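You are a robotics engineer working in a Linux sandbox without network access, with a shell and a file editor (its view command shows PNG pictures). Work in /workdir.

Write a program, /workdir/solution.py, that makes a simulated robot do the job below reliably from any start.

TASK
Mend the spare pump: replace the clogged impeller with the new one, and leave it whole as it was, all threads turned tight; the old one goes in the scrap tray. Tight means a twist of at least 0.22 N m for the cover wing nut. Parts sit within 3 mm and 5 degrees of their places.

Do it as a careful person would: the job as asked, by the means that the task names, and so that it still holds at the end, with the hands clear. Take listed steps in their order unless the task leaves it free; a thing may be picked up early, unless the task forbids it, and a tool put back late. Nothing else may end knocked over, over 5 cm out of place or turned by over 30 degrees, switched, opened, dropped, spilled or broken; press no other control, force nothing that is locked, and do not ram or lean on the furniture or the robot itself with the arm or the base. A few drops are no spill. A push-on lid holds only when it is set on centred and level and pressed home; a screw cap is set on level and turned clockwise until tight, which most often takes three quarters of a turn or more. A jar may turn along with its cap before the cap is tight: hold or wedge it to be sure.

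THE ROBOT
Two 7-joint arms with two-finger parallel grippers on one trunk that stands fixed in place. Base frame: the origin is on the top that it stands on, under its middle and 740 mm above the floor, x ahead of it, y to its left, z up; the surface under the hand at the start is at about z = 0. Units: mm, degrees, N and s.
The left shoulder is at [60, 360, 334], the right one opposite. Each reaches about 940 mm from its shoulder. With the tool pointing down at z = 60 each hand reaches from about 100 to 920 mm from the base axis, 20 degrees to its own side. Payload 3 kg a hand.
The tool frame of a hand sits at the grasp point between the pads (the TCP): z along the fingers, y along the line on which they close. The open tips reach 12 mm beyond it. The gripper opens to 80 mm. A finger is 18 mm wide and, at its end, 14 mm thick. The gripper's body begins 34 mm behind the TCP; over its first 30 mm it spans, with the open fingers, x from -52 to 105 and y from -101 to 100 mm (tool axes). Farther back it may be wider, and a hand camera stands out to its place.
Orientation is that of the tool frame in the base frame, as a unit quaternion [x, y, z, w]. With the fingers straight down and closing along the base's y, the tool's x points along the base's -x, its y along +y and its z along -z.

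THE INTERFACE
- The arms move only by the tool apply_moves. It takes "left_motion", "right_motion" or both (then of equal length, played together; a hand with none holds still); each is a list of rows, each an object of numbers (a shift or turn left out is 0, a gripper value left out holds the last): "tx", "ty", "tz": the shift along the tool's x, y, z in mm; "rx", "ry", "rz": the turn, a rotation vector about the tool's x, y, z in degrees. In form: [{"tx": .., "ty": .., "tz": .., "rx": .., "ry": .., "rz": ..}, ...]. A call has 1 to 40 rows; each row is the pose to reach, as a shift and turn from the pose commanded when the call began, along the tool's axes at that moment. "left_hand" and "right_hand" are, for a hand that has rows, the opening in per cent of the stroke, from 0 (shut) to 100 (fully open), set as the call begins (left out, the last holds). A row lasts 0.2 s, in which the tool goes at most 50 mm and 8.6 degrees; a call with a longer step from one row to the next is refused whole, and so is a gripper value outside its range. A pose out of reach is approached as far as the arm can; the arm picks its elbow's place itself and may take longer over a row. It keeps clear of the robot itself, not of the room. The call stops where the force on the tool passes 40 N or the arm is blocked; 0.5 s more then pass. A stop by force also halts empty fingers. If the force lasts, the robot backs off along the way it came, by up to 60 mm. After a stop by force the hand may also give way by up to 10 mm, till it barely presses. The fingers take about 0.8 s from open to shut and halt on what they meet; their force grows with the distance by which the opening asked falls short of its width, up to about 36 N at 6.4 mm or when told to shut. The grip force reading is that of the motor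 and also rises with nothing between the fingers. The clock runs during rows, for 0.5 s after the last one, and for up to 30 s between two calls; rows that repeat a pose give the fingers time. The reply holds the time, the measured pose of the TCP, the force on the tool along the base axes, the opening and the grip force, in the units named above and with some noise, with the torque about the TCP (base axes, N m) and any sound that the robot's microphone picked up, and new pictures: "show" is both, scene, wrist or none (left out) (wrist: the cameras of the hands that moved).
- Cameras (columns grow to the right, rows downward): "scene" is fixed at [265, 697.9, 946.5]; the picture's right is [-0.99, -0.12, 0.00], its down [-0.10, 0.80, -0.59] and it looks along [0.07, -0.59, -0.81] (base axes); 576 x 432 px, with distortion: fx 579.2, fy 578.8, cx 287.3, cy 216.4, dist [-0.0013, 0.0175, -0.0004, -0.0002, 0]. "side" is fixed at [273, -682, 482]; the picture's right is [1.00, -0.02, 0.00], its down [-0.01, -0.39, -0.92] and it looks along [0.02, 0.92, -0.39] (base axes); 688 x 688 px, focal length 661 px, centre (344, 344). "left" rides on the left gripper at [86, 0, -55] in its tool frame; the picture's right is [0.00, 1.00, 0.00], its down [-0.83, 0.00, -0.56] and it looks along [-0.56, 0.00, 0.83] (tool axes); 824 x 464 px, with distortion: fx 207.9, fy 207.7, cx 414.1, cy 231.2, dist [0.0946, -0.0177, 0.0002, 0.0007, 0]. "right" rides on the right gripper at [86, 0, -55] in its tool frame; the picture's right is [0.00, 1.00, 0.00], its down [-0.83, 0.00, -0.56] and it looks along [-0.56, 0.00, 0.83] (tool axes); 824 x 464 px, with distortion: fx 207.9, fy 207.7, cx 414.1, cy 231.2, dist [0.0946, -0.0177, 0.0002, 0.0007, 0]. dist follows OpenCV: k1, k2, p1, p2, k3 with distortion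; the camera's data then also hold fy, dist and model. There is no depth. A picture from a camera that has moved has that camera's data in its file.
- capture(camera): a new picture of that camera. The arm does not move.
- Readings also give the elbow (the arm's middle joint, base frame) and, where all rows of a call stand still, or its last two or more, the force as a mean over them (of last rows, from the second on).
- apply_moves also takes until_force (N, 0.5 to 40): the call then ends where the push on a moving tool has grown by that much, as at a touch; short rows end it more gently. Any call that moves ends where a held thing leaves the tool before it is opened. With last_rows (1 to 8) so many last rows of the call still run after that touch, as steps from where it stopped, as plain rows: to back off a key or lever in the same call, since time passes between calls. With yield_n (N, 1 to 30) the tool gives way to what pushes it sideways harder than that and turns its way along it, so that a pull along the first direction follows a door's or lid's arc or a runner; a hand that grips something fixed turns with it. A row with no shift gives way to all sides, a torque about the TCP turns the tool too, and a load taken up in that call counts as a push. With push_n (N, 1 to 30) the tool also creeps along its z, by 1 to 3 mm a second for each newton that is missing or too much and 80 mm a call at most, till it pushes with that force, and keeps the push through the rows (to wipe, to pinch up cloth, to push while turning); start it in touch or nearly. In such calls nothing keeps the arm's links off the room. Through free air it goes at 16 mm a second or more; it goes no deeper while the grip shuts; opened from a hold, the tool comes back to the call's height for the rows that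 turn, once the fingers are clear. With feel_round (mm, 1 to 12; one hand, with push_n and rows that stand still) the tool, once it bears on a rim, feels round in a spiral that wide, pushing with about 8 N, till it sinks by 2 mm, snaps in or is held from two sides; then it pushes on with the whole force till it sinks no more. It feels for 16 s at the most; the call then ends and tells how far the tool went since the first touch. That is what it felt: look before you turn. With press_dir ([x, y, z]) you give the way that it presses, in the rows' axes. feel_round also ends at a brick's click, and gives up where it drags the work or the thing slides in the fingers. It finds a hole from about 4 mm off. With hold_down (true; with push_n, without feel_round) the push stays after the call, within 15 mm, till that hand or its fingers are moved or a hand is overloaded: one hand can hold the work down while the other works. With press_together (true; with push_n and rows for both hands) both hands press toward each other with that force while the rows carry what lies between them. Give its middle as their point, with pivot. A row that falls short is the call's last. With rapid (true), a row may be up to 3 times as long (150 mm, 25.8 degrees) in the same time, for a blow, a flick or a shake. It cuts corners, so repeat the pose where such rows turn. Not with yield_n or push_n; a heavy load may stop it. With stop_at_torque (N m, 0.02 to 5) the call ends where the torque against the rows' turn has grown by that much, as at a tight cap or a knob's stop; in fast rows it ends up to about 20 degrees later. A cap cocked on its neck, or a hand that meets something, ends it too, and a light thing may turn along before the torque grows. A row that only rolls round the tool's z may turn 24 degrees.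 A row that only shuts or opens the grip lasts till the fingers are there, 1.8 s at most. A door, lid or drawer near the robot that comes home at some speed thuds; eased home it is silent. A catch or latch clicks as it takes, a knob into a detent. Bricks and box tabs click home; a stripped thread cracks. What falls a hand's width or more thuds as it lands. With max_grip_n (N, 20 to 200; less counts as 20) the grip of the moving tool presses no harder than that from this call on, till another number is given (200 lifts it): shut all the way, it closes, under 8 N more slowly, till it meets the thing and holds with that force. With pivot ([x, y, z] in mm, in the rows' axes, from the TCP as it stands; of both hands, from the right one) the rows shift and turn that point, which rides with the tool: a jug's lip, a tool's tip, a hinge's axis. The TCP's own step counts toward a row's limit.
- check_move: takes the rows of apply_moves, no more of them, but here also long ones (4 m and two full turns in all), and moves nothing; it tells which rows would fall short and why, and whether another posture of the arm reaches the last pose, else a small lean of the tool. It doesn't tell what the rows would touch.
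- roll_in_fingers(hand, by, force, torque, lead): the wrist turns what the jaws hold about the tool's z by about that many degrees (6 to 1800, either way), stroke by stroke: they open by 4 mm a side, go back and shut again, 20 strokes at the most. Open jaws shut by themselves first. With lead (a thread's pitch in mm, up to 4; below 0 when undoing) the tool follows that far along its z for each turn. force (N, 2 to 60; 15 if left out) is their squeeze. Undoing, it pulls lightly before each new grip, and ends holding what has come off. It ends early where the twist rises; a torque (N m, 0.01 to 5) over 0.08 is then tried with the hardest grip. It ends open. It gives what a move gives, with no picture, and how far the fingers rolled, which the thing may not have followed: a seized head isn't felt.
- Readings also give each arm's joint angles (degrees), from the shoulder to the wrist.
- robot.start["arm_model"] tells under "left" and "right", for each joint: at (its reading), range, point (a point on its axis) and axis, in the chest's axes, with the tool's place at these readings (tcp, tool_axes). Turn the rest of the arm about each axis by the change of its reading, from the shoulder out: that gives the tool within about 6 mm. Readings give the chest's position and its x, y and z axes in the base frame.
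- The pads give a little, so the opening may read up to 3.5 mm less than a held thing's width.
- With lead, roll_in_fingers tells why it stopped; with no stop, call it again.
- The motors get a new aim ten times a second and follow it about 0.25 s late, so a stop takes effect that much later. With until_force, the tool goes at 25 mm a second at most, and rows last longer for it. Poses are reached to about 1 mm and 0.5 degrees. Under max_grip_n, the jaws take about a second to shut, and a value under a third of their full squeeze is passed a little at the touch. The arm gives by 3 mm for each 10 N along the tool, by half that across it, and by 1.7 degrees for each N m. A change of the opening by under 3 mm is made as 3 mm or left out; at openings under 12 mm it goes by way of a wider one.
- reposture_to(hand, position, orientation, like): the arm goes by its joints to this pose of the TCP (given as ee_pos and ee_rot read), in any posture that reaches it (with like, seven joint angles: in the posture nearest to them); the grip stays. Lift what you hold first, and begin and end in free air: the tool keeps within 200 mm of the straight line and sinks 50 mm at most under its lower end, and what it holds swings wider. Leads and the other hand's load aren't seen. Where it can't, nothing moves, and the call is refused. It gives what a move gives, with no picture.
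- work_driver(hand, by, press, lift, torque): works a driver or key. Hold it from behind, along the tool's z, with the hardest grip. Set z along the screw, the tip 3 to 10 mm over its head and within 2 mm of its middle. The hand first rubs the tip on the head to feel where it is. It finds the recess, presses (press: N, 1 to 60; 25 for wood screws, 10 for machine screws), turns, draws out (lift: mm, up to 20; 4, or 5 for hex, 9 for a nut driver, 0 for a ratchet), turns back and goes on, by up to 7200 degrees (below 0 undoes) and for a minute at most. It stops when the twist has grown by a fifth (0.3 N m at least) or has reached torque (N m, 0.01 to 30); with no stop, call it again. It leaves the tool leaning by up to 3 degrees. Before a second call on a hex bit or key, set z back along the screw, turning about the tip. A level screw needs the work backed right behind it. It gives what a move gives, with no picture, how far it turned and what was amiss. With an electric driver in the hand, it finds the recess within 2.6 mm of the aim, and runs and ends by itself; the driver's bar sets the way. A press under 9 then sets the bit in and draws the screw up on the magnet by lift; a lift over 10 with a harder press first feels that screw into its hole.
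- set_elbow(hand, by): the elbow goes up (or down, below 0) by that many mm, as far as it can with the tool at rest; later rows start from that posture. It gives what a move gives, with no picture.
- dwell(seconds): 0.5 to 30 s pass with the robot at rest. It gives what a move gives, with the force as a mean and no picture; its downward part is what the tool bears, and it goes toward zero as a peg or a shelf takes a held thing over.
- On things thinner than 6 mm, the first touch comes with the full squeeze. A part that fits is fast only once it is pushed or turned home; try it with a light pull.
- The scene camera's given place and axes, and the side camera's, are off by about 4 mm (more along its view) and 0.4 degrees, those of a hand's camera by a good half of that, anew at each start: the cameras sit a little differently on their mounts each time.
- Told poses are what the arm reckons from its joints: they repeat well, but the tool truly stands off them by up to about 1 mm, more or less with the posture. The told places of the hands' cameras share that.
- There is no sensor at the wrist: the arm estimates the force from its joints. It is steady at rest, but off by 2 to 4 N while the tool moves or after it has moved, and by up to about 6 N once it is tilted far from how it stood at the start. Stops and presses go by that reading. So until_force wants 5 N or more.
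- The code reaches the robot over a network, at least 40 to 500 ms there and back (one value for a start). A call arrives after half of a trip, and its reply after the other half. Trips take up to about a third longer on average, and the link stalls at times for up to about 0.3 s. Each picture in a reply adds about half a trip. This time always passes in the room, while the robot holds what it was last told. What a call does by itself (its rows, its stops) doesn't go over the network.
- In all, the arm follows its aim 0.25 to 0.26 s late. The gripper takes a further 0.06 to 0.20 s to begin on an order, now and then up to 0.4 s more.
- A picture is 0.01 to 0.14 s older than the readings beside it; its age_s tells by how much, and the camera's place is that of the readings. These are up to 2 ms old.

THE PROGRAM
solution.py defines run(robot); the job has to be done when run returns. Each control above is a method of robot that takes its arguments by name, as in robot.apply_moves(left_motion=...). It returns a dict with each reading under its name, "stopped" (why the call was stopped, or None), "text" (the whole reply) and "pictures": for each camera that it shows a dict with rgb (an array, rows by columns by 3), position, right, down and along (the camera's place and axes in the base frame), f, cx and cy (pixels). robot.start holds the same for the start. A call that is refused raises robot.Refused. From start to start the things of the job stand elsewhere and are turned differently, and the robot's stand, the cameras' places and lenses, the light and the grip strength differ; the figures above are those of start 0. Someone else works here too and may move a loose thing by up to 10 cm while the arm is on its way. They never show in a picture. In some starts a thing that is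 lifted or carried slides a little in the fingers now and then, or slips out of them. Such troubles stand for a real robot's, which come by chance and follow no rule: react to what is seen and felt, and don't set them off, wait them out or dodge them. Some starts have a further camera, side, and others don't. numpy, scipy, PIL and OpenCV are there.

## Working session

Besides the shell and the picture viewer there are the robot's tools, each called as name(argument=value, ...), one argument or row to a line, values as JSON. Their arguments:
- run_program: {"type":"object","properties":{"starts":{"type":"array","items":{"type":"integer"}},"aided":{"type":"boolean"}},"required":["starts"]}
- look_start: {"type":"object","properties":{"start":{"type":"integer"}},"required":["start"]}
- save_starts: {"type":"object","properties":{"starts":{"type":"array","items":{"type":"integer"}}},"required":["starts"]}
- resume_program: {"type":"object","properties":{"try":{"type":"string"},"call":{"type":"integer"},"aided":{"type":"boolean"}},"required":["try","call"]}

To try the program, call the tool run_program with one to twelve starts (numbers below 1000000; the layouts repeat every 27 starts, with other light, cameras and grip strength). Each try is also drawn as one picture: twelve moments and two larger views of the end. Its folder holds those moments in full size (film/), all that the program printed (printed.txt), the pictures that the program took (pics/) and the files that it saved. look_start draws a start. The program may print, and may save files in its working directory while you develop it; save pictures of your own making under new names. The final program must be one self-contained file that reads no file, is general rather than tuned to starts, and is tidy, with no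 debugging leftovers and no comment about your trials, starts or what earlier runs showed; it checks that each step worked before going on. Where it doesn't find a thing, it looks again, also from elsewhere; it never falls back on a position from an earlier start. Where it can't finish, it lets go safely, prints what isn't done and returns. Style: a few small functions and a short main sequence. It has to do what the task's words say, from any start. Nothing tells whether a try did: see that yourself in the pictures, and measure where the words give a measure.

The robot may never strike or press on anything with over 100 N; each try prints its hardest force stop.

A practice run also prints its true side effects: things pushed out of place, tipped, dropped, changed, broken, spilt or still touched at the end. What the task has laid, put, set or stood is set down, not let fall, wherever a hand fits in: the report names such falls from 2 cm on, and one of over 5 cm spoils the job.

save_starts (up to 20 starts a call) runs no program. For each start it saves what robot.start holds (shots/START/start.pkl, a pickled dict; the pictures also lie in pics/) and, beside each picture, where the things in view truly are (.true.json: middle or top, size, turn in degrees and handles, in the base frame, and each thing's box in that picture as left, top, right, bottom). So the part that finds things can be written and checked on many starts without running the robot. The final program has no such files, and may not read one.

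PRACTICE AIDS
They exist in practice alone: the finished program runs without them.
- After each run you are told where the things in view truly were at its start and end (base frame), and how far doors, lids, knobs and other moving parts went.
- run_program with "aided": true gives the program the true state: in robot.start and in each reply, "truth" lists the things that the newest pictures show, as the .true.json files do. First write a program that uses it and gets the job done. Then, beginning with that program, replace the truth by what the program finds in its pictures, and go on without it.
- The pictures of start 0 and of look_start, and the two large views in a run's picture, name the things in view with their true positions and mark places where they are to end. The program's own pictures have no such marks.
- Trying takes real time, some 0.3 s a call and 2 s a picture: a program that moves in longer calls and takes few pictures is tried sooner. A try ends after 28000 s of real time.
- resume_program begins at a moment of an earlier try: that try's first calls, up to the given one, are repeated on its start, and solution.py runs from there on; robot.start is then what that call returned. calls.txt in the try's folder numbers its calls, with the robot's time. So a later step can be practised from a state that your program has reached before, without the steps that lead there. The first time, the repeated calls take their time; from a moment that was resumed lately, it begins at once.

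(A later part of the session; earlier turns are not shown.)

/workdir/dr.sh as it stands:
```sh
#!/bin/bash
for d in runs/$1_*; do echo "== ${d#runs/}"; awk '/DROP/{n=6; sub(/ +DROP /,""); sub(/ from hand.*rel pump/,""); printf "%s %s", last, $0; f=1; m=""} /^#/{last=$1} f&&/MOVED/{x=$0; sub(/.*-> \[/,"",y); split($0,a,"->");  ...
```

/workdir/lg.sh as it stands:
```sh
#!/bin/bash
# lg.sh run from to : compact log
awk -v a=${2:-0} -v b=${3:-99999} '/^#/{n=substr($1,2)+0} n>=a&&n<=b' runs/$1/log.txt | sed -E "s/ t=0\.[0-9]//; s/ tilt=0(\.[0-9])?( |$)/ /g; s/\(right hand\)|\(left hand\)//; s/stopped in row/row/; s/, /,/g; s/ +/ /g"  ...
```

```bash
cd /workdir; cat src/c_arm.py
```

```text
# ---------------------------------------------------------------- moving

FLIP = np.diag([-1.0, 1.0, -1.0])
LOW, HIGH = 180, 300
STOWED = [-125, 30, 0, 85, 0, 65, 0]


class Trouble(Exception):
    """A step didn't work."""


class Arm:
    """Moves are reckoned from the measured pose, so that each one makes up for what the last fell short."""

    def __init__(self, robot, side):
        self.robot, self.side, self.state, self.camera = robot, side, robot.start, Camera()
        self.inward = 90 if side == 'right' else -90
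        self.axes, self.heard = self.hand.axes, ''
        self.shoulder = np.r_[SHOULDER * [1, -np.sign(self.inward)], 0]

    def read(self, name):
        return np.array(self.state[f'{self.side}_{name}'], float)

    @property
    def hand(self):
        axes = Rotation.from_quat(self.read('ee_rot')).as_matrix() @ FLIP
        return Thing(fingers(self.read('finger_gap')) + PALM, self.read('ee_pos'), axes)

    def outward(self, place):
        """The level direction from the shoulder to a place."""
        way = (place - self.shoulder) * [1, 1, 0]
        return way / np.linalg.norm(way)

    def over(self, place, height):
        """The point at a height over a place, drawn in toward the shoulder where it would be out of reach."""
        excess = np.linalg.norm((place - self.shoulder)[:2]) - np.interp(height, (LOW, HIGH), (800, 760))
        return np.r_[place[:2], height] - max(excess, 0) * self.outward(place)

    def angles(self, axes):
        """Lean and yaw of an orientation, with the yaw counted as the wrist can turn."""
        lean = np.cross(up(1), axes[:, 2])
        lean *= Thing([], axes=axes).tilt / max(np.linalg.norm(lean), 1e-9)
        return lean + up(fold(Thing([], axes=spin(-lean) @ axes).yaw, self.inward, 360))

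    def rows(self, poses):
        hand = self.hand
        return [np.r_[hand.local(pos) @ FLIP, Rotation.from_matrix(hand.axes.T @ axes).as_rotvec(degrees=True) @ FLIP]
                for pos, axes in poses]

    def path(self, start, end, step=40):
        a, b = (np.r_[pos, self.angles(axes)] for pos, axes in (start, end))
        count = int(max(np.linalg.norm((b - a)[:3]) / step, np.linalg.norm((b - a)[3:]) / 8)) + 1
        return [(p[:3], spin([p[3], p[4], 0]) @ turn(p[5])) for p in np.linspace(a, b, count + 1)[1:]]

    def motion(self, rows):
        return {f'{self.side}_motion': [dict(zip(('tx', 'ty', 'tz', 'rx', 'ry', 'rz'), map(float, r))) for r in rows]}

    def reaches(self, *poses):
        here = (self.hand.pos, self.hand.axes)
        way = [p for a, b in zip((here, *poses), poses) for p in self.path(a, b, 100)[::-6][::-1]]
        return 'every row' in self.robot.check_move(**self.motion(self.rows(way)))['text']

    def play(self, rows, gap=None, **options):
        """Runs rows in the tool's axes; tells why they were stopped, if they were."""
        if gap is not None:
            options[f'{self.side}_hand'] = float(gap / 0.8)
        self.state = self.robot.apply_moves(**self.motion(rows), **options)
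        self.heard += self.state['text'].partition('heard:')[2].partition('\n')[0]
        if 'left the tool' in (self.state['stopped'] or ''):
            raise Trouble('a part slipped out of the fingers')
        return self.state['stopped']

    def go(self, pos, axes=None, within=4.0, gap=None):
        """Goes straight to a pose through free air."""
        axes = self.axes = self.axes if axes is None else axes
        start, idle = self.hand, self.read('force')
        for step in (40, 40, 10, 40, 10):
            way = self.path((self.hand.pos, self.hand.axes), (pos, axes), step)
            gain = 0.5 if len(way) == 1 and np.linalg.norm(self.hand.pos - pos) < 2 else 1
            if self.play([gain * row for row in self.rows(way[:20] + way[:20][-1:] * (within < 1))], gap):
                raise Trouble(self.state['stopped'])
            force = self.read('force')[:2]
            if min(np.linalg.norm(force), np.linalg.norm(force - idle[:2])) > 11:
                self.play(self.rows(self.path((self.hand.pos, self.hand.axes), (start.pos, start.axes))[:2]))
                raise Trouble('the hand has met something on its way')
            if len(way) <= 20 and np.linalg.norm(self.hand.pos - pos) < within:
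                return
        if np.linalg.norm(self.hand.pos - pos) > within + 1:
            raise Trouble(f"the {self.side} arm can't reach {np.round(pos)}")

    def push(self, depth, force=6, step=2):
        """Goes down (or up, below 0) till the force has grown by so much; tells whether it did."""
        count = int(min(abs(depth) / step, 39)) + 1
        way = np.r_[up(-depth) @ self.hand.axes @ FLIP, 0, 0, 0]
        return bool(self.play([way * k / count for k in range(1, count + 1)], until_force=force))

    def roll(self, yaw, rise=0.0, rest=0, about=np.zeros(3)):
        """Turns the hand round its own axis, or round one through a point in its frame."""
        count, self.axes = int(abs(yaw) / 15) + 1, self.axes @ turn(yaw)
        shares = np.minimum(np.arange(1, count + rest + 1) / count, 1)
        return self.play([np.r_[(about - turn(k * yaw) @ about + up(k * rise)) @ FLIP, 0, 0, -k * yaw] for k in shares])

    def snapped(self):
        """Whether the last that was heard of a push fit is that it went home."""
        return self.heard.rfind('snap') > self.heard.rfind('pop')

    def grip(self, gap):
        self.play([np.zeros(6)], gap)

    def look(self):
        self.play([np.zeros(6)], show='wrist')
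        return View(self.state['pictures'][self.side], self.camera, self.hand)

    def stow(self):
        """Swings the arm out to its own side, away from the work."""
        model = self.robot.start['arm_model'][self.side]
        pos, axes = np.array(model['tcp'], float), np.array(model['tool_axes']).T
        for angle, at, axis, point in list(zip(STOWED, model['at'], model['axis'], model['point']))[::-1]:
            swing = spin(np.array(axis) * (angle - at))
            pos, axes = swing @ (pos - point) + point, swing @ axes
        self.state = self.robot.reposture_to(
            hand=self.side, position=(pos + self.robot.start['chest position']).tolist(),
            orientation=Rotation.from_matrix(axes).as_quat().tolist(), like=STOWED)
```

```bash
cd /workdir; cat src/d_job.py
```

```text
# ---------------------------------------------------------------- finding parts

GOOD = 0.6
ON_A_TOP, ON_A_PIN = (20, 20, 0.1, 0, 0, 20), (0.3, 0.3, 3, 0, 0, 20)
IN_FINGERS, SLID = (5, 0.3, 0.1, 0, 0, 10), (5, 0.3, 5, 0.3, 10, 10)
LOOKOUTS = [(300, -150, 1), (420, 0, 0), (300, 200, 1), (350, 300, 0), (350, -250, 0), (300, 100, 2)]


class Bench:
    """The working arm, and what it knows of the things before it."""

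    def __init__(self, robot):
        self.arms = [Arm(robot, side) for side in ('left', 'right')]
        self.arm, self.room, self.overviews = self.arms[1], Room(), []
        self.pump = Part('pump', CLOSED_PUMP, 'teal', 56, 90, 180)
        self.tray = Part('scrap tray', TRAY, 'red', 70, 12, 180)
        self.cover = Part('cover', cover_shape(0), 'teal', 56, 14, 180, 42.5, 38, 64, (0, 0, 80))
        self.cap = Part('shaft cap', [Tube(10.4, 0, 15.6)], 'red', 11, 10, 0, 13.2, 20.5, 40, (0, 0, 96.5))
        self.old, self.new = (Part(name, IMPELLER, colour, 36, 6, 60, 29.5, 21, 38, (0, 0, 66))
                              for name, colour in (('clogged impeller', 'mud'), ('new impeller', 'brass')))
        self.nuts = [Part('wing nut', NUT, 'black', 12, 10, 180, 13.5, 16, 28, (0, y, 94)) for y in (68, -68)]
        self.parts = [self.pump, self.tray, self.cover, self.cap, self.old, self.new, *self.nuts]
        self.held, self.grasp, self.phase = None, None, 0

    def others(self, part):
        """The things that may hide a part or stand in its way."""
        twins = {self.pump, self.cover} if self.cover.host is self.pump else set()
        return [p for p in self.parts if p.host and p is not part and {p, part} != twins]

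    def room_for(self, part):
        return self.room.distances(self.others(part), part)

    def settle(self, part, host):
        part.host = host
        self.pump.shape = CLOSED_PUMP if self.cover.host is self.pump else OPEN_PUMP

    def shift(self, host, pos, axes):
        """Notes a new pose of a part, and of all that rides on it."""
        for part in self.parts:
            if part.host is host:
                part.pos, part.axes = pos + axes @ host.local(part.pos), axes @ host.axes.T @ part.axes
        host.pos, host.axes = pos, axes

    def safe_height(self, start, end):
        return LOW if self.room.is_low(start, end) else HIGH

    def travel(self, pos, axes, gap=None):
        """Takes the hand to a pose by way of a height that clears all between."""
        arm, here = self.arm, self.arm.hand
        if np.linalg.norm((pos - here.pos)[:2]) > 25 or np.linalg.norm(arm.angles(axes) - arm.angles(here.axes)) > 20:
            height = self.safe_height(here.pos, pos)
            if here.pos[2] < height - 10:
                arm.go(arm.over(here.pos, height))
            if pos[2] < height - 10:
                arm.go(arm.over(pos, height), axes, gap=gap)
        arm.go(pos, axes, gap=gap)

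    def look(self):
        view = self.arm.look()
        if self.held:
            self.shift(self.held, view.hand.world(self.grasp.pos), view.hand.axes @ self.grasp.axes)
        elif view.hand.pos[2] > LOW - 10:
            self.room.carve(view)
        return view

    def refit(self, part, view, slack=ON_A_TOP, trials=(), least=GOOD):
        """Fits a part where it is thought to be, or from the best of some trial poses; the score, or 0 if poor."""
        slack = (*slack[:5], slack[5] if part.period else 0)
        setting = [view], slack, self.others(part), view.hand.axes if part is self.held else np.eye(3)
        best = max(trials, key=lambda trial: fit(trial, *setting, (4, 2, 1.2)), default=part)
        best = Thing(part.shape, best.pos, best.axes)
        score = fit(best, *setting)
        if score < least:
            return 0
        turned = best.yaw - part.yaw
        self.shift(part, best.pos, best.axes @ turn(fold(turned, 0, part.period or 360) - turned))
        return score

    def turned(self, part, places):
        """Trial poses of an upright part at these places."""
        yaws = np.arange(0, part.period or 1, 9)
        return [Thing(part.shape, place, turn(part.yaw + yaw)) for place in places for yaw in yaws]

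    def guesses(self, part, views):
        """Places where the views suggest the part, leaving out those of its like."""
        like = [p for p in self.others(part) if p.colour == part.colour and p.host is not part]
        return [place for place in blobs(views, part, 4)
                if all(np.linalg.norm((place - p.pos)[:2]) > p.radius for p in like)]

    def in_tray(self, place):
        return bool(self.tray.host) & (np.abs(self.tray.local(place)[..., :2]) < [70, 55]).all(-1)

    def recognise(self, part, view, places):
        """Tells whether the view shows the part standing at one of these places, and notes its pose."""
        if part is self.tray:
            for pos, yaw, sides in (footprint(view, 'red', place, 26) for place in places):
                if np.abs(sides - [150, 120]).max() < 14:
                    part.pos, part.axes = pos, turn(yaw)
                    return True
            return False
        if part.host and self.refit(part, view, least=0.75):
            return True
        trials = self.turned(part, [place + up(4 * self.in_tray(place)) for place in places])
        for trial in trials:
            slide(trial, view, self.others(part), 6 + part.radius / 4)
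        trials += [Thing(part.shape, part.pos, part.axes)] * bool(part.host)
        return bool(trials) and self.refit(part, view, ON_A_TOP, trials) > 0

    def inspect(self, part, place):
        """Looks for the part from above a place; tells whether it is found."""
        place = np.r_[place[:2], 0]
        spots = [np.maximum(place - back * self.arm.outward(place), [200, -999, 0]) for back in (0, 80, -80, 160, -160)]
        poses = [(spot + up(z), turn(self.arm.inward)) for spot in spots for z in (LOW + part.level, HIGH)
                 if z == HIGH or not self.held and self.room.is_low(spot, spot)]
        pose = next(filter(self.arm.reaches, poses), None)
        if pose:
            self.travel(*pose)
            view = self.look()
            if self.recognise(part, view, [p for p in self.guesses(part, [view]) if np.linalg.norm(p - place) < 170]):
                part.host = 'bench'
                return True
        return False

    def locate(self, part, views=()):
        """Finds a part that stands on the bench: where it was last seen, or else by looking round."""
        found, views, tried = part.host and self.inspect(part, part.pos), list(views), []
        lookouts = [(np.array([x, y * self.arm.inward / 90, 400]), turn(k * self.arm.inward)) for x, y, k in LOOKOUTS]
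        while not found:
            fresh = [p for p in (self.guesses(part, views) if views else [])
                     if all(np.linalg.norm(p - t) > 60 for t in tried)][:1]
            if fresh and len(tried) < len(views):
                tried += fresh
                found = self.inspect(part, fresh[0])
            elif not lookouts:
                part.host = None
                raise Trouble(f'the {part.name} is nowhere to be seen')
            elif self.arm.reaches(lookout := lookouts.pop(0)):
                self.travel(*lookout)
                views.append(self.look())

    def watch_pump(self, place, axes, gap=None):
        """Brings the hand to a place in the pump's frame, and makes sure of the pump from there."""
        self.travel(self.pump.world(place), axes, gap)
        view = self.look()
        before = self.pump.pos
        if not self.recognise(self.pump, view, [before]):
            self.locate(self.pump)
            raise Trouble("the pump can't be made out from here")
        if np.linalg.norm(self.pump.pos - before) > 10:
            raise Trouble('the pump is not where it was')
        return view

    def height_on_pump(self, part, axes=None):
        """Looks at a part on its pin, and tells how high it sits over its seat."""
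        view = self.watch_pump(part.seat + up(part.grip + 42), turn(self.arm.inward) if axes is None else axes, part.opening)
        if not self.refit(part, view, ON_A_PIN, self.turned(part, [self.pump.world(part.seat + up(z)) for z in (1, 6)])):
            self.settle(part, None)
            raise Trouble(f'the {part.name} is not to be seen on the pump')
        self.settle(part, self.pump)
        return part.pos[2] - part.seat[2]


def choose_arm(bench):
    """Looks over the bench with both hands, keeps the arm that faces the pump and swings the other away."""
    for arm in bench.arms:
        arm.go(np.r_[arm.hand.pos[:2], 400])
    for arm in sorted(bench.arms, key=lambda a: a.hand.pos[1] * a.inward, reverse=True):
        arm.go(np.array([300, -230 * np.sign(arm.inward), 400]), turn(arm.inward))
    bench.overviews = [arm.look() for arm in bench.arms]
    for view in bench.overviews:
        bench.room.carve(view)
    places = bench.guesses(bench.pump, bench.overviews)
    bench.arm, idle = bench.arms if places and places[0][1] < 0 else bench.arms[::-1]
    idle.stow()


def measure_pump(bench):
    """Finds the pump, and learns from views of it from several sides how the camera sits on the hand."""
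    arm, pump, views = bench.arm, bench.pump, []
    arm.camera.mount = np.zeros(6)
    bench.locate(pump, bench.overviews)
    for part in (bench.cover, bench.cap, bench.old, *bench.nuts):
        part.host, part.pos, part.axes = pump, pump.world(part.seat), pump.axes @ turn(90 * (part in bench.nuts))
    for height, yaw in ((HIGH, 0), (LOW, -80), (LOW, 0), (LOW, 80)):
        if arm.reaches(pose := (pump.pos + up(height), turn(arm.inward + yaw))):
            arm.go(*pose)
            views.append(bench.look())
    seen = Thing(pump.shape, pump.pos, pump.axes)
    if len(views) < 3 or fit(seen, views, ON_A_TOP, bench.nuts, reaches=(5, 3, 2, 1.2, 1), calibrate=True) < 0.75:
        raise Trouble("the pump can't be measured")
    bench.shift(pump, seen.pos, seen.axes)
    bench.room.survey(pump)


def find(bench, part):
    bench.locate(part, bench.overviews)


# ---------------------------------------------------------------- handling parts

ATTITUDES = grid(range(0, 360, 15), (0, 12, -12, 24, -24, 36)).reshape(-1, 2)


def first_reached(bench, poses, sweeps=()):
    """The first of these poses of the hand that the arm can go down to, and turn at by the sweeps."""
    arm = bench.arm
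    for pos, axes in poses:
        above = arm.over(pos, bench.safe_height(arm.hand.pos, pos))
        if arm.reaches((above, axes), (pos, axes), *[(pos, turn(sweep) @ axes) for sweep in sweeps]):
            return pos, axes
    raise Trouble(f"the {arm.side} arm can't get at the place")


def best_pose(bench, part, choices, sweeps=()):
    """Of choices (place, axes, cost) for the hand round a part, the one in reach with most room for least cost."""
    arm, room = bench.arm, bench.room_for(part)
    points = grid(range(-108, 55, 8), range(-102, 103, 8), (-12, 0, 12, 24, 34, 70, 110)).reshape(-1, 3)
    points = points[Thing(fingers(part.opening) + PALM + BRACKETS).holds(points, 2)]
    if part is bench.held:
        points = np.vstack([points, Thing(part.shape, bench.grasp.pos, bench.grasp.axes).outline()[::3]])
    merits = []
    for pos, axes, cost in choices:
        world = points @ axes.T + pos
        clear = min(room(world).min(), world[points[:, 2] > 30, 2].min())
        worth = np.interp(clear, (-100, 0, 8, 22), (-400, 0, 12, 20))
        merits.append(worth - cost - 0.03 * abs(arm.angles(axes)[2] - arm.inward))
    return first_reached(bench, [choices[k][:2] for k in np.argsort(merits)[::-1][:200]], sweeps)


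def close_on(bench, part, axes, slack=ON_A_TOP):
    """Lowers the open hand round the part, looking as it goes, and shuts it."""
    arm = bench.arm
    bench.travel(part.hold(axes) + up(28), axes, part.opening)
    if not bench.refit(part, bench.look(), slack):
        bench.settle(part, None)
        raise Trouble(f'the {part.name} is not where it was')
    arm.go(part.hold(axes) + up(25), axes, 0.9)
    arm.push(arm.hand.pos[2] - part.hold(axes)[2], 8, 5)
    if arm.hand.pos[2] > part.hold(axes)[2] + 2 or not bench.refit(part, bench.look(), slack):
        raise Trouble(f"the fingers don't get round the {part.name}")
    arm.go(part.hold(axes), axes, 0.6)
    arm.grip(0)
    bench.held, bench.grasp = part, Thing([], arm.hand.local(part.pos), arm.hand.axes.T @ part.axes)
    if abs(arm.read('finger_gap') - part.width) > 2.5:
        raise Trouble(f"the {part.name} isn't gripped well")


def check_grasp(bench, view):
    """Measures how the held part sits in the fingers, where it may have slid; tells whether it could."""
    part, hand, grasp = bench.held, view.hand, bench.grasp
    if bench.arm.read('finger_gap') < 2:
        raise Trouble(f'the {part.name} is no longer in the fingers')
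    score = bench.refit(part, view, IN_FINGERS)
    if score < 0.82:
        slips = [(hand.world(np.array([x, 0, z])), hand.axes @ attitude(yaw, lean))
                 for x, z, yaw, lean in grid((-5, 0, 5), (-7, 0), (-16, 0, 16), (-16, 0, 16)).reshape(-1, 4)]
        trials = [Thing(part.shape, pos + axes @ grasp.pos, axes @ grasp.axes) for pos, axes in slips]
        score = bench.refit(part, view, SLID, trials, max(score + 0.08, GOOD)) or score
    bench.grasp = Thing([], hand.local(part.pos), hand.axes.T @ part.axes)
    return score > 0


def let_go(bench, host):
    part, hand = bench.held, bench.arm.hand
    part.pos, part.axes = hand.world(bench.grasp.pos), turn(Thing([], axes=hand.axes @ bench.grasp.axes).yaw)
    bench.settle(part, host)
    bench.held = None
    bench.arm.grip(part.opening)
    bench.arm.go(bench.arm.hand.pos + up(35))


def pick_up(bench, part):
    """Takes a part from the bench, with the hand turned as it will need to be on the pump."""
    bench.locate(part)
    nut = part in bench.nuts
    ideal = part.yaw if nut else part.yaw + bench.arm.inward - bench.pump.yaw
    skews = [(attitude(ideal + yaw, lean), abs(fold(yaw, 0, part.period or 360)), lean) for yaw, lean in ATTITUDES]
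    choices = [(part.hold(axes), axes, 0.2 * skew + abs(lean)) for axes, skew, lean in skews if skew < 16 or not nut]
    close_on(bench, part, best_pose(bench, part, choices)[1])
    part.host = 'hand'


def set_down(bench, pos, axes):
    """Stands the held part on the top below a pose of the hand."""
    part, arm = bench.held, bench.arm
    bench.travel(pos + up(45), axes)
    seen = check_grasp(bench, bench.look())
    floor = 4 * bench.in_tray(part.pos)
    touch = arm.hand.pos[2] - part.outline()[:, 2].min() + floor + 6 * (part is bench.cover)
    arm.go(np.r_[pos[:2], touch + (8 if seen else 25)], axes)
    for _ in range(4):
        height = arm.hand.pos[2]
        if arm.push(14) and (arm.hand.pos[2] < touch + 1.5 or arm.hand.pos[2] > height - 1):
            break
    if seen and arm.hand.pos[2] > touch + 6:
        raise Trouble(f'something lies where the {part.name} is to be set down')
    let_go(bench, 'bench')
    part.pos[2] = floor
    if not bench.refit(part, bench.look()):
        bench.locate(part)


def lay_aside(bench):
    """Sets the held part upright on a free spot near the pump; a small one leaves the wide spaces free."""
    part, arm, grasp = bench.held, bench.arm, bench.grasp
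    spots = grid(range(200, 600, 20), range(-500, 501, 20), [0]).reshape(-1, 3)
    space = bench.room_for(part)(spots) - part.radius
    cost = 0.03 * np.linalg.norm(spots - bench.pump.pos, axis=1) + 0.1 * np.minimum(space, 100) * (part.radius < 20)
    cost += 8 * ~bench.room.is_low(bench.pump.pos + 0 * spots, spots)
    free = (space > 25) & (np.abs(np.linalg.norm(spots - arm.shoulder, axis=1) - 515) < 185)
    free &= ~bench.in_tray(spots) & (np.linalg.norm(spots - arm.shoulder * [1, -1, 1], axis=1) > 270)
    cost += 10 * (np.linalg.norm((spots - part.pos)[:, :2], axis=1) < 60)
    lean = np.clip(np.degrees(np.arcsin(-grasp.axes[0, 2])), -24, 36)
    turns = [attitude(arm.inward + yaw, lean) for yaw in (0, -30, 30, -60, 60)]
    choices = [(spot - axes @ grasp.pos, axes, price) for spot, price in zip(spots[free], cost[free]) for axes in turns]
    set_down(bench, *best_pose(bench, part, choices, (-20, 20)))


def take_off(bench, part):
    """Grips a part on the pump and draws it straight off its pin."""
    arm = bench.arm
    bench.height_on_pump(part)
    if part is bench.old:
        bench.phase = part.yaw - bench.pump.yaw
    close_on(bench, part, turn(arm.inward), ON_A_PIN)
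    clear = arm.hand.pos[2] + 108 - part.pos[2]
    for _ in range(3):
        if not arm.push(arm.hand.pos[2] - clear, 40 if part is bench.cap else 20, 3):
            return bench.settle(part, 'hand')
    raise Trouble(f"the {part.name} doesn't come off")


def fetch(bench, part):
    """Gets a part into the hand from wherever it is."""
    if part.host is None and not bench.inspect(part, part.pos):
        bench.settle(part, bench.pump if part.sought % 2 else 'bench')
        part.sought += 1
    if part.host is bench.pump:
        (unscrew if part in bench.nuts else take_off)(bench, part)
    elif part is not bench.held:
        pick_up(bench, part)


def put_on(bench, part, yaw, depth):
    """Lowers the part over its pin, turned by a yaw on the pump, till its foot is at the depth."""
    arm, pump = bench.arm, bench.pump
    place = np.r_[part.seat[:2], 101 if part is bench.cover else 105]
    view = bench.watch_pump(place + up(26 - bench.grasp.pos[2]), turn(pump.yaw + yaw - bench.grasp.yaw))
    if not check_grasp(bench, view) or bench.grasp.tilt > 4:
        lay_aside(bench)
        raise Trouble(f'the {part.name} has slid in the fingers')
    axes = turn(pump.yaw + yaw) @ bench.grasp.axes.T
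    arm.go(pump.world(place + up(3)) - axes @ bench.grasp.pos, axes, 0.5)
    arm.push(place[2] - depth + 7)
    if arm.hand.world(bench.grasp.pos)[2] > depth + 1.6:
        arm.play([np.zeros(6)] * 3, push_n=10, feel_round=4)
    if arm.hand.world(bench.grasp.pos)[2] > depth + 2.6:
        raise Trouble(f"the {part.name} doesn't go on")


def fetch_straight(bench, part):
    """Gets a part into the hand in line with the fingers, setting it down between if need be."""
    for _ in range(3):
        fetch(bench, part)
        if bench.grasp.tilt < 4:
            return
        lay_aside(bench)
    raise Trouble(f"the {part.name} can't be taken straight")


def regroup(bench):
    """Gets clear after a trouble, and takes note of a part that has left the fingers."""
    arm, part = bench.arm, bench.held
    if part and part.host != 'hand':
        let_go(bench, part.host)
    elif part and arm.read('finger_gap') < 2:
        part.pos, bench.held = arm.hand.pos * [1, 1, 0], None
        bench.settle(part, None)
    elif part and arm.hand.pos[2] < LOW - 30 and arm.push(-25, 15, 3):
        let_go(bench, bench.pump)
    arm.go(np.r_[arm.hand.pos[:2], max(arm.hand.pos[2], LOW)])


# ---------------------------------------------------------------- wing nuts

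PITCH, THREAD, TIGHT = 1.25, 7.0, 0.7


def view_nut(bench, nut):
    """Measures the height and the turn of a nut on its stud, with the hand turned so that it can circle it."""
    ring = [bench.pump.world(nut.seat + up(25)) + 30 * turn(a)[:, 0] for a in range(0, 360, 60)]
    turns = [turn(bench.arm.inward * k) for k in (1, 1.2, 1.35, 0.8, 0.65, 1.5)]
    return bench.height_on_pump(nut, next((a for a in turns if bench.arm.reaches(*[(p, a) for p in ring])), None))


def crank(bench, nut, angle):
    """Spins the nut by stirring its wings round with the shut fingers; tells whether it met resistance."""
    arm, way = bench.arm, np.sign(angle)
    axes, centre = turn(arm.hand.yaw), bench.pump.world(nut.seat)

    def at(push):
        """The pose at which a corner of the fingers bears on the middle of a wing that is turned so far."""
        wing = nut.yaw + way * (push - 8)
        corner = np.sign(turn(wing - 50 * way)[:, 0] @ axes) * [9, 15, 0]
        rise = max(nut.pos[2] - centre[2] + way * push / 360 * PITCH, 0)
        return centre + 13.5 * turn(wing)[:, 0] + axes @ corner + up(rise + 24), axes

    arm.go(at(-28)[0] + up(28), axes, 0.9, gap=0)
    if arm.push(28, 8, 5) and arm.hand.pos[2] > at(-28)[0][2] + 3:
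        raise Trouble("the fingers don't get in beside a wing nut")
    pushes = np.linspace(0, abs(angle), int(abs(angle) / 27) + 2)
    for lot in np.array_split(pushes, len(pushes) // 40 + 1):
        stopped = arm.play(arm.rows([at(push) for push in lot]), until_force=12)
        if stopped:
            break
    last = min(lot, key=lambda push: np.linalg.norm(at(push)[0] - arm.hand.pos))
    arm.go(np.r_[at(last - 28)[0][:2], arm.hand.pos[2]])
    arm.go(arm.hand.pos + up(28))
    return bool(stopped)


def grip_nut(bench, nut, sweep):
    """Shuts the hand on the nut's hub, turned so that the wrist can go on by the sweep."""
    near = bench.arm.inward - sweep / 2
    yaws = [fold(nut.yaw, near, 180) + half + skew for skew in (0, 8, -8, 16, -16) for half in (0, 180, -180)]
    poses = [(nut.pos + up(nut.grip), turn(yaw)) for yaw in yaws if abs(yaw - near) < 130]
    close_on(bench, nut, first_reached(bench, poses, [sweep])[1], ON_A_PIN)


def unscrew(bench, nut):
    """Loosens a nut, spins it to the end of its thread and lifts it off."""
    arm, stuck = bench.arm, True
    for _ in range(8):
        height = view_nut(bench, nut)
        if stuck and height < 1.2:
            grip_nut(bench, nut, 75)
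            stuck = arm.roll(75, 0.2)
            let_go(bench, bench.pump)
        elif stuck or height < THREAD - 0.6:
            angle = max((THREAD + 0.6 - height) / PITCH * 360, 180)
            stuck = crank(bench, nut, fold(arm.inward * 1.4 - nut.yaw, angle, 180))
        else:
            grip_nut(bench, nut, 0)
            stuck = arm.push(-8, 7)
            if not stuck:
                return bench.settle(nut, 'hand')
            let_go(bench, bench.pump)
    raise Trouble("a wing nut doesn't come off")


def start_thread(bench, nut):
    """Sets a nut on its stud and turns it till a light pull shows that the thread has taken."""
    arm, place = bench.arm, bench.pump.world(nut.seat + up(20))
    fetch_straight(bench, nut)
    yaws = [arm.inward + 85 + k for k in (0, 15, -15, 30, -30, -45, -60, -90)]
    axes = first_reached(bench, [(place, turn(yaw)) for yaw in yaws], [-85])[1]
    put_on(bench, nut, Thing([], axes=axes @ bench.grasp.axes).yaw - bench.pump.yaw, nut.seat[2] + THREAD)
    arm.roll(0, -1)
    arm.roll(-85, -0.3, about=bench.grasp.pos)
    if not arm.push(-6, 6):
        raise Trouble("a wing nut doesn't take its thread")
    let_go(bench, bench.pump)


def screw_on(bench, nut):
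    """Starts a nut on its stud and spins it down to the cover."""
    if nut.host is not bench.pump or view_nut(bench, nut) > THREAD + 2:
        start_thread(bench, nut)
    stopped = False
    for _ in range(5):
        height = view_nut(bench, nut)
        if stopped and height < 1.2:
            return
        stopped = crank(bench, nut, -(max(height, 0) / PITCH + 1.5) * 360)
    fetch(bench, nut)
    raise Trouble("a wing nut doesn't run down to the cover")


def tighten(bench, nut):
    """Grips a nut and turns it in small steps till the twist has risen well past that of a tight one."""
    arm = bench.arm
    view_nut(bench, nut)
    grip_nut(bench, nut, -85)
    arm.roll(0, rest=3)
    aim, idle, twists = arm.hand.yaw, arm.read('moment')[2], [0.0]
    while len(twists) < 18 and np.mean(twists[-2:]) < TIGHT and not arm.roll(-5, rest=2):
        aim -= 5
        twists.append((fold(arm.hand.yaw - aim, 0, 360) / 1.7 + arm.read('moment')[2] - idle) / 2)
    arm.roll(4)
    let_go(bench, bench.pump)
    if np.mean(twists[-2:]) < TIGHT:
        screw_on(bench, nut)
        raise Trouble("a wing nut isn't tight yet")


# ---------------------------------------------------------------- the job

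def remove(bench, part):
    if part.host != 'bench':
        fetch(bench, part)
        lay_aside(bench)


def scrap(bench, old):
    """Stands the clogged impeller in the tray, and makes sure that it is there."""
    tray = bench.tray
    bench.locate(tray)
    if old.host != 'bench' or not bench.in_tray(old.pos):
        fetch(bench, old)
        near_end = -np.sign(bench.arm.outward(tray.pos) @ tray.axes) * [22, 10, 0]
        choices = [(tray.world(k * near_end + up(4)) - axes @ bench.grasp.pos, axes, abs(lean) + k)
                   for k in (0, 1) for yaw, lean in ATTITUDES for axes in [attitude(yaw, lean)]]
        set_down(bench, *best_pose(bench, old, choices))
        bench.locate(tray)
    if not bench.in_tray(old.pos):
        raise Trouble('the clogged impeller is not in the tray')


def mount(bench, part):
    """Sets the new impeller or the cover on the pump, turned as it was, and looks whether it sits."""
    fetch_straight(bench, part)
    straight = bench.arm.inward + bench.grasp.yaw - bench.pump.yaw
    put_on(bench, part, fold(bench.phase * (part is bench.new), straight, part.period), part.seat[2])
    let_go(bench, bench.pump)
    if bench.height_on_pump(part) > 2:
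        raise Trouble(f"the {part.name} doesn't sit right")


def press_on(bench, cap):
    """Sets the cap on the shaft, and presses it with the shut fingers till it snaps in."""
    arm = bench.arm
    fetch_straight(bench, cap)
    straight, arm.heard = arm.inward + bench.grasp.yaw - bench.pump.yaw, ''
    put_on(bench, cap, straight - np.clip(fold(straight, 0, 360), -60, 60), cap.seat[2] + 1)
    let_go(bench, bench.pump)
    if bench.height_on_pump(cap) > 3.5:
        raise Trouble("the shaft cap doesn't sit right")
    arm.go(bench.pump.world(cap.seat + up(34)), within=0.9, gap=0)
    for force, step in ((20, 1), (30, 1), (38, 1), (38, 3)):
        if not arm.snapped():
            arm.push(30, force, step)
    arm.go(arm.hand.pos + up(25))
    if bench.height_on_pump(cap) > 2 or not arm.snapped():
        raise Trouble("the shaft cap doesn't snap on")


def attempt(bench, step, *parts):
    """Tries a step till it works, each time from where things then stand; tells whether it did."""
    for count in range(8):
        try:
            if count:
                regroup(bench)
            step(bench, *parts)
            return True
        except (Trouble, bench.arm.robot.Refused) as trouble:
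            print(f'Trouble: {trouble}')
    return False


def withdraw(bench):
    """Sets down what the hand still holds, and lifts it clear."""
    regroup(bench)
    if bench.held:
        lay_aside(bench)
    bench.arm.go(np.r_[bench.arm.hand.pos[:2], HIGH], within=100)


def run(robot):
    bench = Bench(robot)
    steps = [(choose_arm,), (measure_pump,), (find, bench.tray), (find, bench.new),
             *[(remove, part) for part in (*bench.nuts, bench.cover, bench.cap)],
             (scrap, bench.old), (mount, bench.new), (press_on, bench.cap), (mount, bench.cover),
             *[(step, nut) for step in (screw_on, tighten) for nut in bench.nuts]]
    while steps and attempt(bench, *steps[0]):
        steps.pop(0)
    attempt(bench, withdraw)
    for step, *parts in steps:
        print('Not done:', step.__name__.replace('_', ' '), *[part.name for part in parts])
```

```bash
cd /workdir; cat dev/hook.py; cat dev/drop.py; ./dr.sh 027
```

```text
# ================= development hook (not part of the final program)
import pickle, json, time, traceback, sys, os
np.set_printoptions(suppress=True, precision=1, linewidth=250)
_LOG = open('log.txt', 'w'); _S = dict(n=0, truth=[], pic=0, views=[])
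def log(*a): print(*a, file=_LOG, flush=True)
def _who():
    names = [f.name for f in traceback.extract_stack()[:-2] if f.name not in ('play', 'call', '<module>', 'run', '_run', '_run_code', '_run_module_as_main', '_brefit', 'attempt', '_dplay', 'wrapped', '<lambda>', '<listcomp>')]
    return '>'.join(names[-3:])
def _watch(truth, hand):
    now, count = {}, {}
    for t in truth:
        k = count[t['name']] = count.get(t['name'], 0) + 1
        c = np.array(t.get('centre', t.get('top')), float)
        now[t['name'], k] = (c, t.get('yaw', 0), t.get('tilt', 0), hand.local(c), t.get('yaw', 0) - hand.yaw, t.get('foot_top_z'))
    for key, b in now.items():
        a = _S.setdefault('was', {}).setdefault(key, b)
        world = np.linalg.norm(a[0] - b[0]) > 2.5 or abs(fold(a[1] - b[1], 0, 360)) > 4 or abs(a[2] - b[2]) > 2
        inhand = np.linalg.norm(a[3] - b[3]) > 2.0 or abs(fold(a[4] - b[4], 0, 360)) > 3 or abs(a[2] - b[2]) > 2
        if world and inhand and not ('crank' in _who() and b[2] < 2 and np.linalg.norm((a[0] - b[0])[:2]) < 2 and 'nut' in key[0]):
            log(f"      MOVED {key[0]} {a[0]} y{a[1]:.0f} t{a[2]} -> {b[0]} y{b[1]:.0f} t{b[2]} z{b[5]} | hand {a[3]} y{fold(a[4],0,360):.0f} -> {b[3]} y{fold(b[4],0,360):.0f}")
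        _S['was'][key] = b
class _Robot:
    def __init__(s, r): s.r, s.start, s.Refused = r, r.start, r.Refused
    def __getattr__(s, name):
        def call(**kw):
            res = getattr(s.r, name)(**kw); _S['n'] += 1
            if name == 'check_move':
                if 'every row' not in res['text']: log('   check', res['text'].split('(row')[1][:70])
                return res
            side = kw.get('hand') or ('left' if 'left_motion' in kw else 'right')
            if res.get('truth') is not None and res.get('pictures'): _S['truth'] = res['truth']
            if side + '_ee_pos' not in res: return res
            g = lambda k: res[side + '_' + k]
            h = Thing([], axes=Rotation.from_quat(g('ee_rot')).as_matrix() @ FLIP)
            extra = [l[:160] for l in res['text'].split('\n') if l and not l.startswith(('left_', 'right_', 'chest', 'time_s', 'right joints allow', 'left joints allow', 'Picture', 'picture'))]
            extra = [l.replace('the force on the tool changed by as much as was asked', 'TOUCH').split('; the commanded')[0] for l in extra]
            log(f"#{_S['n']} {res['time_s']:.1f} {_who()} p={g('ee_pos')} y={h.yaw:.1f} t={h.tilt:.1f} F={g('force')} Mz={g('moment')[2]} gap={g('finger_gap')}", extra or '')
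            if res.get('truth') is not None and _S.get('watch', True):
                _watch(s.r.check_move(**{side + '_motion': [{'tx': 0.0}]})['truth'], Thing([], g('ee_pos'), h.axes))
            for cam, p in (res.get('pictures') or {}).items():
                _S['pic'] += 1
                b = _S.get('bench')
                _S['views'].append(dict(n=_S['n'], cam=cam, ee_pos=g('ee_pos'), ee_rot=g('ee_rot'), gap=g('finger_gap'), truth=res.get('truth'), who=_who(),
                    meta={k: v for k, v in p.items() if k != 'rgb'}, mount=b.arm.camera.mount.copy() if b and b.arm else np.zeros(6), wood=b.arm.camera.wood if b and b.arm else None))
            return res
        return call
_NAMES = {'pump': 'pump cover', 'scrap tray': 'scrap', 'cover': 'pump cover', 'wing nut': 'cover wing nut'}
def _truth(part):
    c = [t for t in _S['truth'] if t['name'] == _NAMES.get(part.name, part.name)]
    if not c or (part.name == 'pump' and part.shape is not CLOSED_PUMP): return ''
    t = min(c, key=lambda t: np.linalg.norm(np.array(t.get('centre', t.get('top'))[:2]) - part.pos[:2]))
    p = np.r_[t.get('centre', t.get('top'))[:2], t.get('foot_top_z', [0])[0] - 80 * (part.name == 'pump')]
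    off = {'pump': 90, 'cover': 90}.get(part.name, 21.8 if 'imp' in part.name else 0)
    e = part.pos - p
    return f"err={e} eyaw={fold(part.yaw - t['yaw'] - off, 0, part.period or 1):.0f} tilt={t.get('tilt')}" + (' !!' if np.abs(e).max() > 2.5 or t.get('tilt', 0) > 2 else '')
_refit = Bench.refit
def _brefit(s, part, view, slack=ON_A_TOP, trials=(), least=GOOD):
    _S['q'] = None
    q = _refit(s, part, view, slack, trials, least)
    log(f"      FIT {part.name} q={_S['q']:.2f}{'' if q else ' POOR'} n={len(trials)} at {part.pos} yaw={part.yaw:.1f} tilt={part.tilt:.1f}", _truth(part))
    return q
Bench.refit = _brefit
_fit = fit
def fit(thing, views, *a, **k):
    q = _S['q'] = _fit(thing, views, *a, **k)
    if k.get('calibrate'): log(f'      CAL q={q:.2f}', np.round(views[0].camera.mount, 2).tolist())
    return q
_print = print
def print(*a, **k):
    if 'file' not in k: _print('      SAY', *a, file=_LOG, flush=True)
    _print(*a, **k)
_init = Bench.__init__
def _binit(s, robot): _init(s, robot); _S['bench'] = s
Bench.__init__ = _binit
_run = run
def run(robot):
    t0 = time.process_time()
    try: _run(_Robot(robot))
    except Exception:
        log(traceback.format_exc()); print('FAILED', traceback.format_exc()[-400:])
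    pickle.dump(_S['views'], open('views.pkl', 'wb'))
    log('END cpu', round(time.process_time() - t0))

# ---- forced drops
_play = Arm.play
def _dplay(s, rows, gap=None, **o):
    b = _S['bench']
    if 'rng' not in _S:
        _S['rng'] = np.random.default_rng(int(abs(s.robot.start['pictures']['scene']['position'][0]) * 1000)); _S['due'] = _S['rng'].exponential(_RATE)
    moving = np.linalg.norm(rows[-1][:3]) > 5
    if b.held and b.held.host == 'hand' and moving and 'put_on>push' not in _who() + '>' and 'start_thread>push' not in _who() and 'regroup' not in _who():
        if _S['due'] < len(rows):
            k = int(_S['due']) + 1; _S['due'] = _S['rng'].exponential(_RATE)
            if _play(s, rows[:k], gap, **o): return s.state['stopped']
            log(f'      DROP {b.held.name} in {_who()} from hand {s.hand.pos} rel pump {b.pump.local(s.hand.pos)}')
            _play(s, [np.zeros(6)] * 3, b.held.width + 8); _play(s, [np.r_[0, 0, -1., 0, 0, 0]] * 3)
            if s.hand.pos[2] < 170: _play(s, [np.r_[0, 0, -35., 0, 0, 0]])
            _play(s, [np.zeros(6)], 0)
            raise Trouble('a part slipped out of the fingers')
        _S['due'] -= len(rows)
    return _play(s, rows, gap, **o)
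Arm.play = _dplay
_RATE = 60
== 027_start108
#76 wing nut in set_down>travel>go [155 -150.5 88.3] => [400 0 11] y30 t0 z[0.0, 23.0] 
#358 cover in watch_pump>travel>go [164.6 -162.1 180 ] => [442 -5 18] y62 t73 z[-4.0, 40.0] 
== 027_start109
 #185 a part slipped out of the fingers
 #190 the cover is no longer in the fingers
      6  #200 the pump can't be made out from here
 #232 SAY Not done: remove cover
 #232 SAY Not done: remove shaft cap
 #232 SAY Not done: scrap clogged impeller
 #232 SAY Not done: mount new impeller
 #232 SAY Not done: press on shaft cap
 #232 SAY Not done: mount cover
      2  #232 SAY Not done: screw on wing nut
      2  #232 SAY Not done: tighten wing nut
== 027_start110
#212 shaft cap in set_down>travel>go [88.4 -132.1 300 ] => [283 18 8] y-81 t0 z[0.0, 16.0] 
#290 new impeller in set_down>travel>go [364.5 -410.8 264.2] => [559 -257 15] y113 t0 z[0.0, 30.0] 
#402 wing nut in watch_pump>travel>go [0.6 68.1 144.3] => [195 218 113] y175 t0 z[101.0, 124.0] 
 #441 stopped in row 4 (right hand): the force on the tool passed 
 #473 stopped in row 14 (right hand): the force on the tool passed
 #482 stopped in row 4 (right hand): the force on the tool passed 
 #515 stopped in row 14 (right hand): the force on the tool passed
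      3  #524 stopped in row 4 (right hand): the force on the tool passed 
      2  #545 SAY Not done: screw on wing nut
      2  #545 SAY Not done: tighten wing nut
== 027_start111
#231 new impeller in watch_pump>travel>go [2.6 -0.2 179 ] => [295 150 81] y-90 t0 z[66.0, 96.0] 
#251 new impeller in mount>put_on>go [-0 -1 137.2] => [294 150 81] y-90 t0 z[66.0, 96.0] 
 #292 the new impeller is nowhere to be seen
 #381 the wing nut is not where it was
== 027_start112
#157 wing nut in set_down>travel>go [154.7 -310.7 179.4] => [445 -285 11] y-77 t0 z[0.0, 23.0] 
 #168 the wing nut is not to be seen on the pump
#216 wing nut in set_down>travel>go [118.5 -386.7 178.4] => [363 -188 11] y29 t0 z[0.0, 23.0] 
 #426 the wing nut has slid in the fingers
#442 wing nut in watch_pump>travel>go [-2.9 -102.6 179.5] => [243 96 11] y-29 t0 z[0.0, 23.0] 
      6  #455 stopped in row 4 (right hand): the force on the tool passed 
      2  #492 SAY Not done: screw on wing nut
      2  #492 SAY Not done: tighten wing nut
== 027_start113
#164 wing nut in lay_aside>set_down>push [5.2 -198.3 20.6] => [300 2 11] y-88 t0 z[0.0, 23.0] 
#212 cover in lay_aside>set_down>push [266.1 -277.8 47.2] => [560 -79 26] y-89 t0 z[0.0, 51.0] 
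#241 cover in set_down>travel>go [266.2 -307.1 180.4] => [560 -115 26] y-81 t0 z[0.0, 51.0] 
#339 new impeller in watch_pump>travel>go [-1 0.7 159.7] => [295 200 81] y32 t0 z[66.0, 96.0] 
#438 wing nut in watch_pump>travel>go [-94 -220 80.4] => [234 -20 7] y-96 t119 z[-6.0, 20.0] 
 #450 the wing nut is not to be seen on the pump
      2  #485 the wing nut is nowhere to be seen
 #530 the wing nut is not to be seen on the pump
 #565 the wing nut is nowhere to be seen
 #574 the wing nut is not to be seen on the pump
 #613 the wing nut is nowhere to be seen
      2  #615 SAY Not done: screw on wing nut
      2  #615 SAY Not done: tighten wing nut
== 027_start114
#81 wing nut in lay_aside>set_down>go [66 -139.2 22.4] => [360 63 11] y90 t0 z[0.0, 23.0] 
#103 wing nut in set_down>travel>go [-30.4 -126.4 179.3] => [266 73 11] y71 t0 z[0.0, 23.0] 
#203 wing nut in set_down>travel>go [0.4 -68.4 179.9] => [295 132 113] y-60 t0 z[101.0, 124.0] 
 #215 stopped in row 4 (right hand): the force on the tool passed 
#352 cover in watch_pump>travel>go [126.2 -436.1 112.6] => [424 -286 25] y-47 t0 z[14.0, 37.0] 
      7  #433 stopped in row 4 (right hand): the force on the tool passed 
 #503 stopped in row 7 (right hand): the force on the tool passed 
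 #505 SAY Not done: screw on wing nut
      2  #505 SAY Not done: tighten wing nut
== 027_start115
#216 clogged impeller in set_down>travel>go [77.1 -189.8 79.4] => [272 10 19] y-88 t0 z[4.0, 34.0] 
#268 new impeller in set_down>travel>go [196.5 -317.5 179.8] => [387 -132 25] y-113 t17 z[-4.0, 54.0] 
      7  #281 the new impeller is not where it was
 #343 SAY Not done: mount new impeller
 #343 SAY Not done: press on shaft cap
 #343 SAY Not done: mount cover
      2  #343 SAY Not done: screw on wing nut
      2  #343 SAY Not done: tighten wing nut
```

```bash
cd /workdir; W=220 ./lg.sh 027_start109 160 200
```

```text
#160 352.6 fetch>unscrew>push p=[296.3,130.9,123.1] y=114.7 F=[-0.1,-0.7,0.3] Mz=-0.01 gap=16.2 
#162 354.8 set_down>travel>go p=[295.9,130.8,179.6] y=115.1 F=[0.1,0.1,0.4] Mz=0.08 gap=16.6 
 MOVED cover wing nut [296. 132. 121.] y-64 t0 -> [295. 131. 177.] y-57 t1 z[166.0,189.0] | hand [ 1.1 -0.2 -2.1] y-179 -> [ 0.6 0.7 -2.6] y-172
#163 356.6 set_down>travel>go p=[260.6,20.2,180.3] y=120.1 F=[-0.3,0.6,1.5] Mz=-0.02 gap=15.8 
#164 358.5 set_down>travel>go p=[258.3,20.5,57.6] y=120.3 F=[0.3,0.5,1.4] Mz=0.07 gap=15.8 
#165 359.8 set_down>look>look p=[258.6,20.1,57.9] y=120.1 F=[0.3,0.5,1.2] Mz=0.06 gap=15.8 
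 FIT wing nut q=0.73 n=0 at [259.4 20.3 44.8] yaw=127.4 err=[0.4 0.3 0.8] eyaw=-1 
 FIT wing nut q=0.59 POOR n=54 at [259.4 20.3 44.8] yaw=127.4 err=[0.4 0.3 0.8] eyaw=-1 
#166 362.5 lay_aside>set_down>go p=[259.2,20.3,21.2] y=120.1 t=1.0 F=[0.3,0.4,1.2] Mz=-0.02 gap=15.8 
#167 364.9 lay_aside>set_down>push p=[260.6,20.1,13.5] y=120.1 F=[-0.2,0.0,2.9] Mz=0.15 gap=15.8 ['row 6 : TOUCH']
#168 366.6 set_down>let_go>grip p=[259.6,19.8,13.5] y=120.1 F=[0.0,0.0,2.5] Mz=0.13 gap=28.1 
#169 368.0 set_down>let_go>go p=[260.3,20.3,48.7] y=120.3 F=[-0.7,1.2,0.8] Mz=-0.09 gap=28.1 
#170 369.3 set_down>look>look p=[260.3,20.6,48.5] y=120.3 F=[-0.8,1.2,1.1] Mz=-0.09 gap=28.1 
 FIT wing nut q=0.95 n=0 at [259.6 20.5 0. ] yaw=127.5 err=[0.6 0.5 0. ] eyaw=-1 
#171 371.5 watch_pump>travel>go p=[260.2,20.6,179.4] y=119.7 F=[-0.3,-0.1,1.9] Mz=0.12 gap=28.1 
#172 373.8 watch_pump>travel>go p=[296.1,199.0,179.5] y=90.0 F=[0.1,0.8,1.7] Mz=0.07 gap=64.1 
#173 375.2 watch_pump>travel>go p=[294.6,200.0,165.3] y=90.2 F=[0.3,1.5,2.1] Mz=0.1 gap=64.1 
#174 376.5 watch_pump>look>look p=[295.0,199.8,164.9] y=90.2 F=[0.2,1.3,1.9] Mz=0.08 gap=64.1 
 FIT pump q=0.91 n=0 at [295.5 199.9 0. ] yaw=-0.0 err=[ 0.5 -0.1 0. ] eyaw=-0 
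 FIT cover q=0.88 n=40 at [295.5 200. 79.9] yaw=0.0 err=[ 0.5 -0. -0.1] eyaw=0 
#175 379.6 close_on>travel>go p=[294.8,200.2,150.4] y=90.2 F=[-0.3,0.8,2.6] Mz=0.04 gap=64.1 
#176 380.9 close_on>look>look p=[295.1,200.0,150.5] y=90.2 F=[-0.2,0.9,2.7] Mz=0.04 gap=64.1 
 FIT cover q=0.87 n=0 at [295.4 199.9 80.2] yaw=0.0 err=[ 0.4 -0.1 0.2] eyaw=0 
#177 382.7 take_off>close_on>go p=[295.8,199.9,148.1] y=89.6 F=[-0.4,0.9,2.3] Mz=0.09 gap=64.1 
#178 385.0 take_off>close_on>push p=[295.7,200.0,121.9] y=89.6 F=[-0.1,1.0,2.8] Mz=0.17 gap=64.1 
#179 386.4 close_on>look>look p=[295.8,200.0,122.1] y=89.6 F=[-0.1,1.0,3.0] Mz=0.17 gap=64.1 
 FIT cover q=0.84 n=0 at [295.6 199.9 80. ] yaw=0.1 err=[ 0.6 -0.1 -0. ] eyaw=0 
#180 388.1 take_off>close_on>go p=[295.9,200.0,122.1] y=90.2 F=[0.2,1.0,2.9] Mz=0.17 gap=64.1 
#181 390.3 take_off>close_on>grip p=[295.8,199.9,122.0] y=90.2 F=[-0.7,0.2,3.6] Mz=0.2 gap=37.8 
#182 393.5 fetch>take_off>push p=[296.3,200.1,151.0] y=90.2 F=[-0.3,0.6,-2.0] Mz=-0.13 gap=37.8 
#184 395.5 set_down>travel>go p=[295.2,199.1,180.0] y=89.7 F=[0.3,0.5,-2.8] Mz=-0.03 gap=38.2 
#185 397.4 set_down>travel>go p=[337.4,67.1,179.9] y=89.8 F=[0.2,1.3,1.4] Mz=0.05 gap=6.8 ['row 4 : the held thing left the tool']
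 MOVED pump cover [295. 199. 163.] y-90 t0 -> [454. 74. 26.] y-76 t179 z[-1.0,53.0] | hand [ -0.2 0.2 -17. ] y-180 -> [ 6.1 -115.9 -154.4] y-166
 MOVED scrap [438. -15. 4.] y-92 t0 -> [438. -20. 4.] y-94 t0 zNone | hand [-214. -144.3 -174.9] y178 -> [ -88.1 -100.1 -175.7] y176
 MOVED scrap tray [438. -15. 14.] y-92 t0 -> [438. -20. 14.] y-94 t0 z[0.0,28.0] | hand [-214. -144.2 -164.9] y178 -> [ -88. -100.1 -165.7] y176
 SAY Trouble: a part slipped out of the fingers
#186 398.7 regroup>go p=[337.2,67.0,179.9] y=89.8 F=[0.2,1.2,1.0] Mz=0.07 gap=0.0 
#188 401.9 set_down>travel>go p=[420.5,-200.4,181.0] y=90.2 F=[0.4,1.3,2.3] Mz=0.04 gap=0.0 
#189 403.6 set_down>travel>go p=[420.2,-199.6,86.9] y=90.1 F=[-1.0,-0.2,1.6] Mz=0.12 gap=0.0 
#190 405.0 set_down>look>look p=[420.1,-199.8,87.0] y=90.1 F=[-0.7,-0.2,1.5] Mz=0.12 gap=0.0 
 SAY Trouble: the cover is no longer in the fingers
#191 407.0 regroup>go p=[420.3,-199.4,180.1] y=89.7 F=[-0.4,-0.4,1.1] Mz=-0.01 gap=0.0 
#193 408.7 inspect>travel>go p=[420.5,-200.3,193.8] y=90.2 F=[-0.2,0.1,1.4] Mz=-0.06 gap=0.0 
#194 410.0 inspect>look>look p=[420.4,-200.3,193.5] y=90.2 F=[-0.2,0.0,1.6] Mz=-0.06 gap=0.0 
#195 414.4 watch_pump>travel>go p=[295.5,199.9,182.4] y=89.8 F=[0.1,0.4,1.1] Mz=-0.09 gap=64.1 
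#196 415.8 watch_pump>travel>go p=[295.5,200.4,164.3] y=89.8 F=[-0.1,0.7,2.4] Mz=0.1 gap=64.1 
#197 417.9 watch_pump>look>look p=[295.5,200.3,163.3] y=90.0 F=[-0.1,0.8,2.5] Mz=0.13 gap=64.1 
 FIT pump q=0.44 POOR n=0 at [295.5 199.9 0. ] yaw=-0.0 err=[-157.5 125.9 80. ] eyaw=-18 tilt=180 !!
 FIT pump q=0.43 POOR n=21 at [295.5 199.9 0. ] yaw=-0.0 err=[-157.5 125.9 80. ] eyaw=-18 tilt=180 !!
#199 422.4 inspect>travel>go p=[295.2,199.3,270.7] y=90.0 F=[0.2,0.3,1.5] Mz=-0.06 gap=64.1 
#200 423.8 inspect>look>look p=[295.2,199.5,270.3] y=90.2 F=[0.0,0.4,1.5] Mz=-0.07 gap=64.1 
 FIT pump q=0.62 POOR n=0 at [295.5 199.9 0. ] yaw=-0.0 err=[-157.5 125.9 80. ] eyaw=-18 tilt=180 !!
 FIT pump q=0.61 n=41 at [295.3 200. 0. ] yaw=0.1 err=[-157.7 126. 80. ] eyaw=-18 tilt=180 !!
 SAY Trouble: the pump can't be made out from here
```

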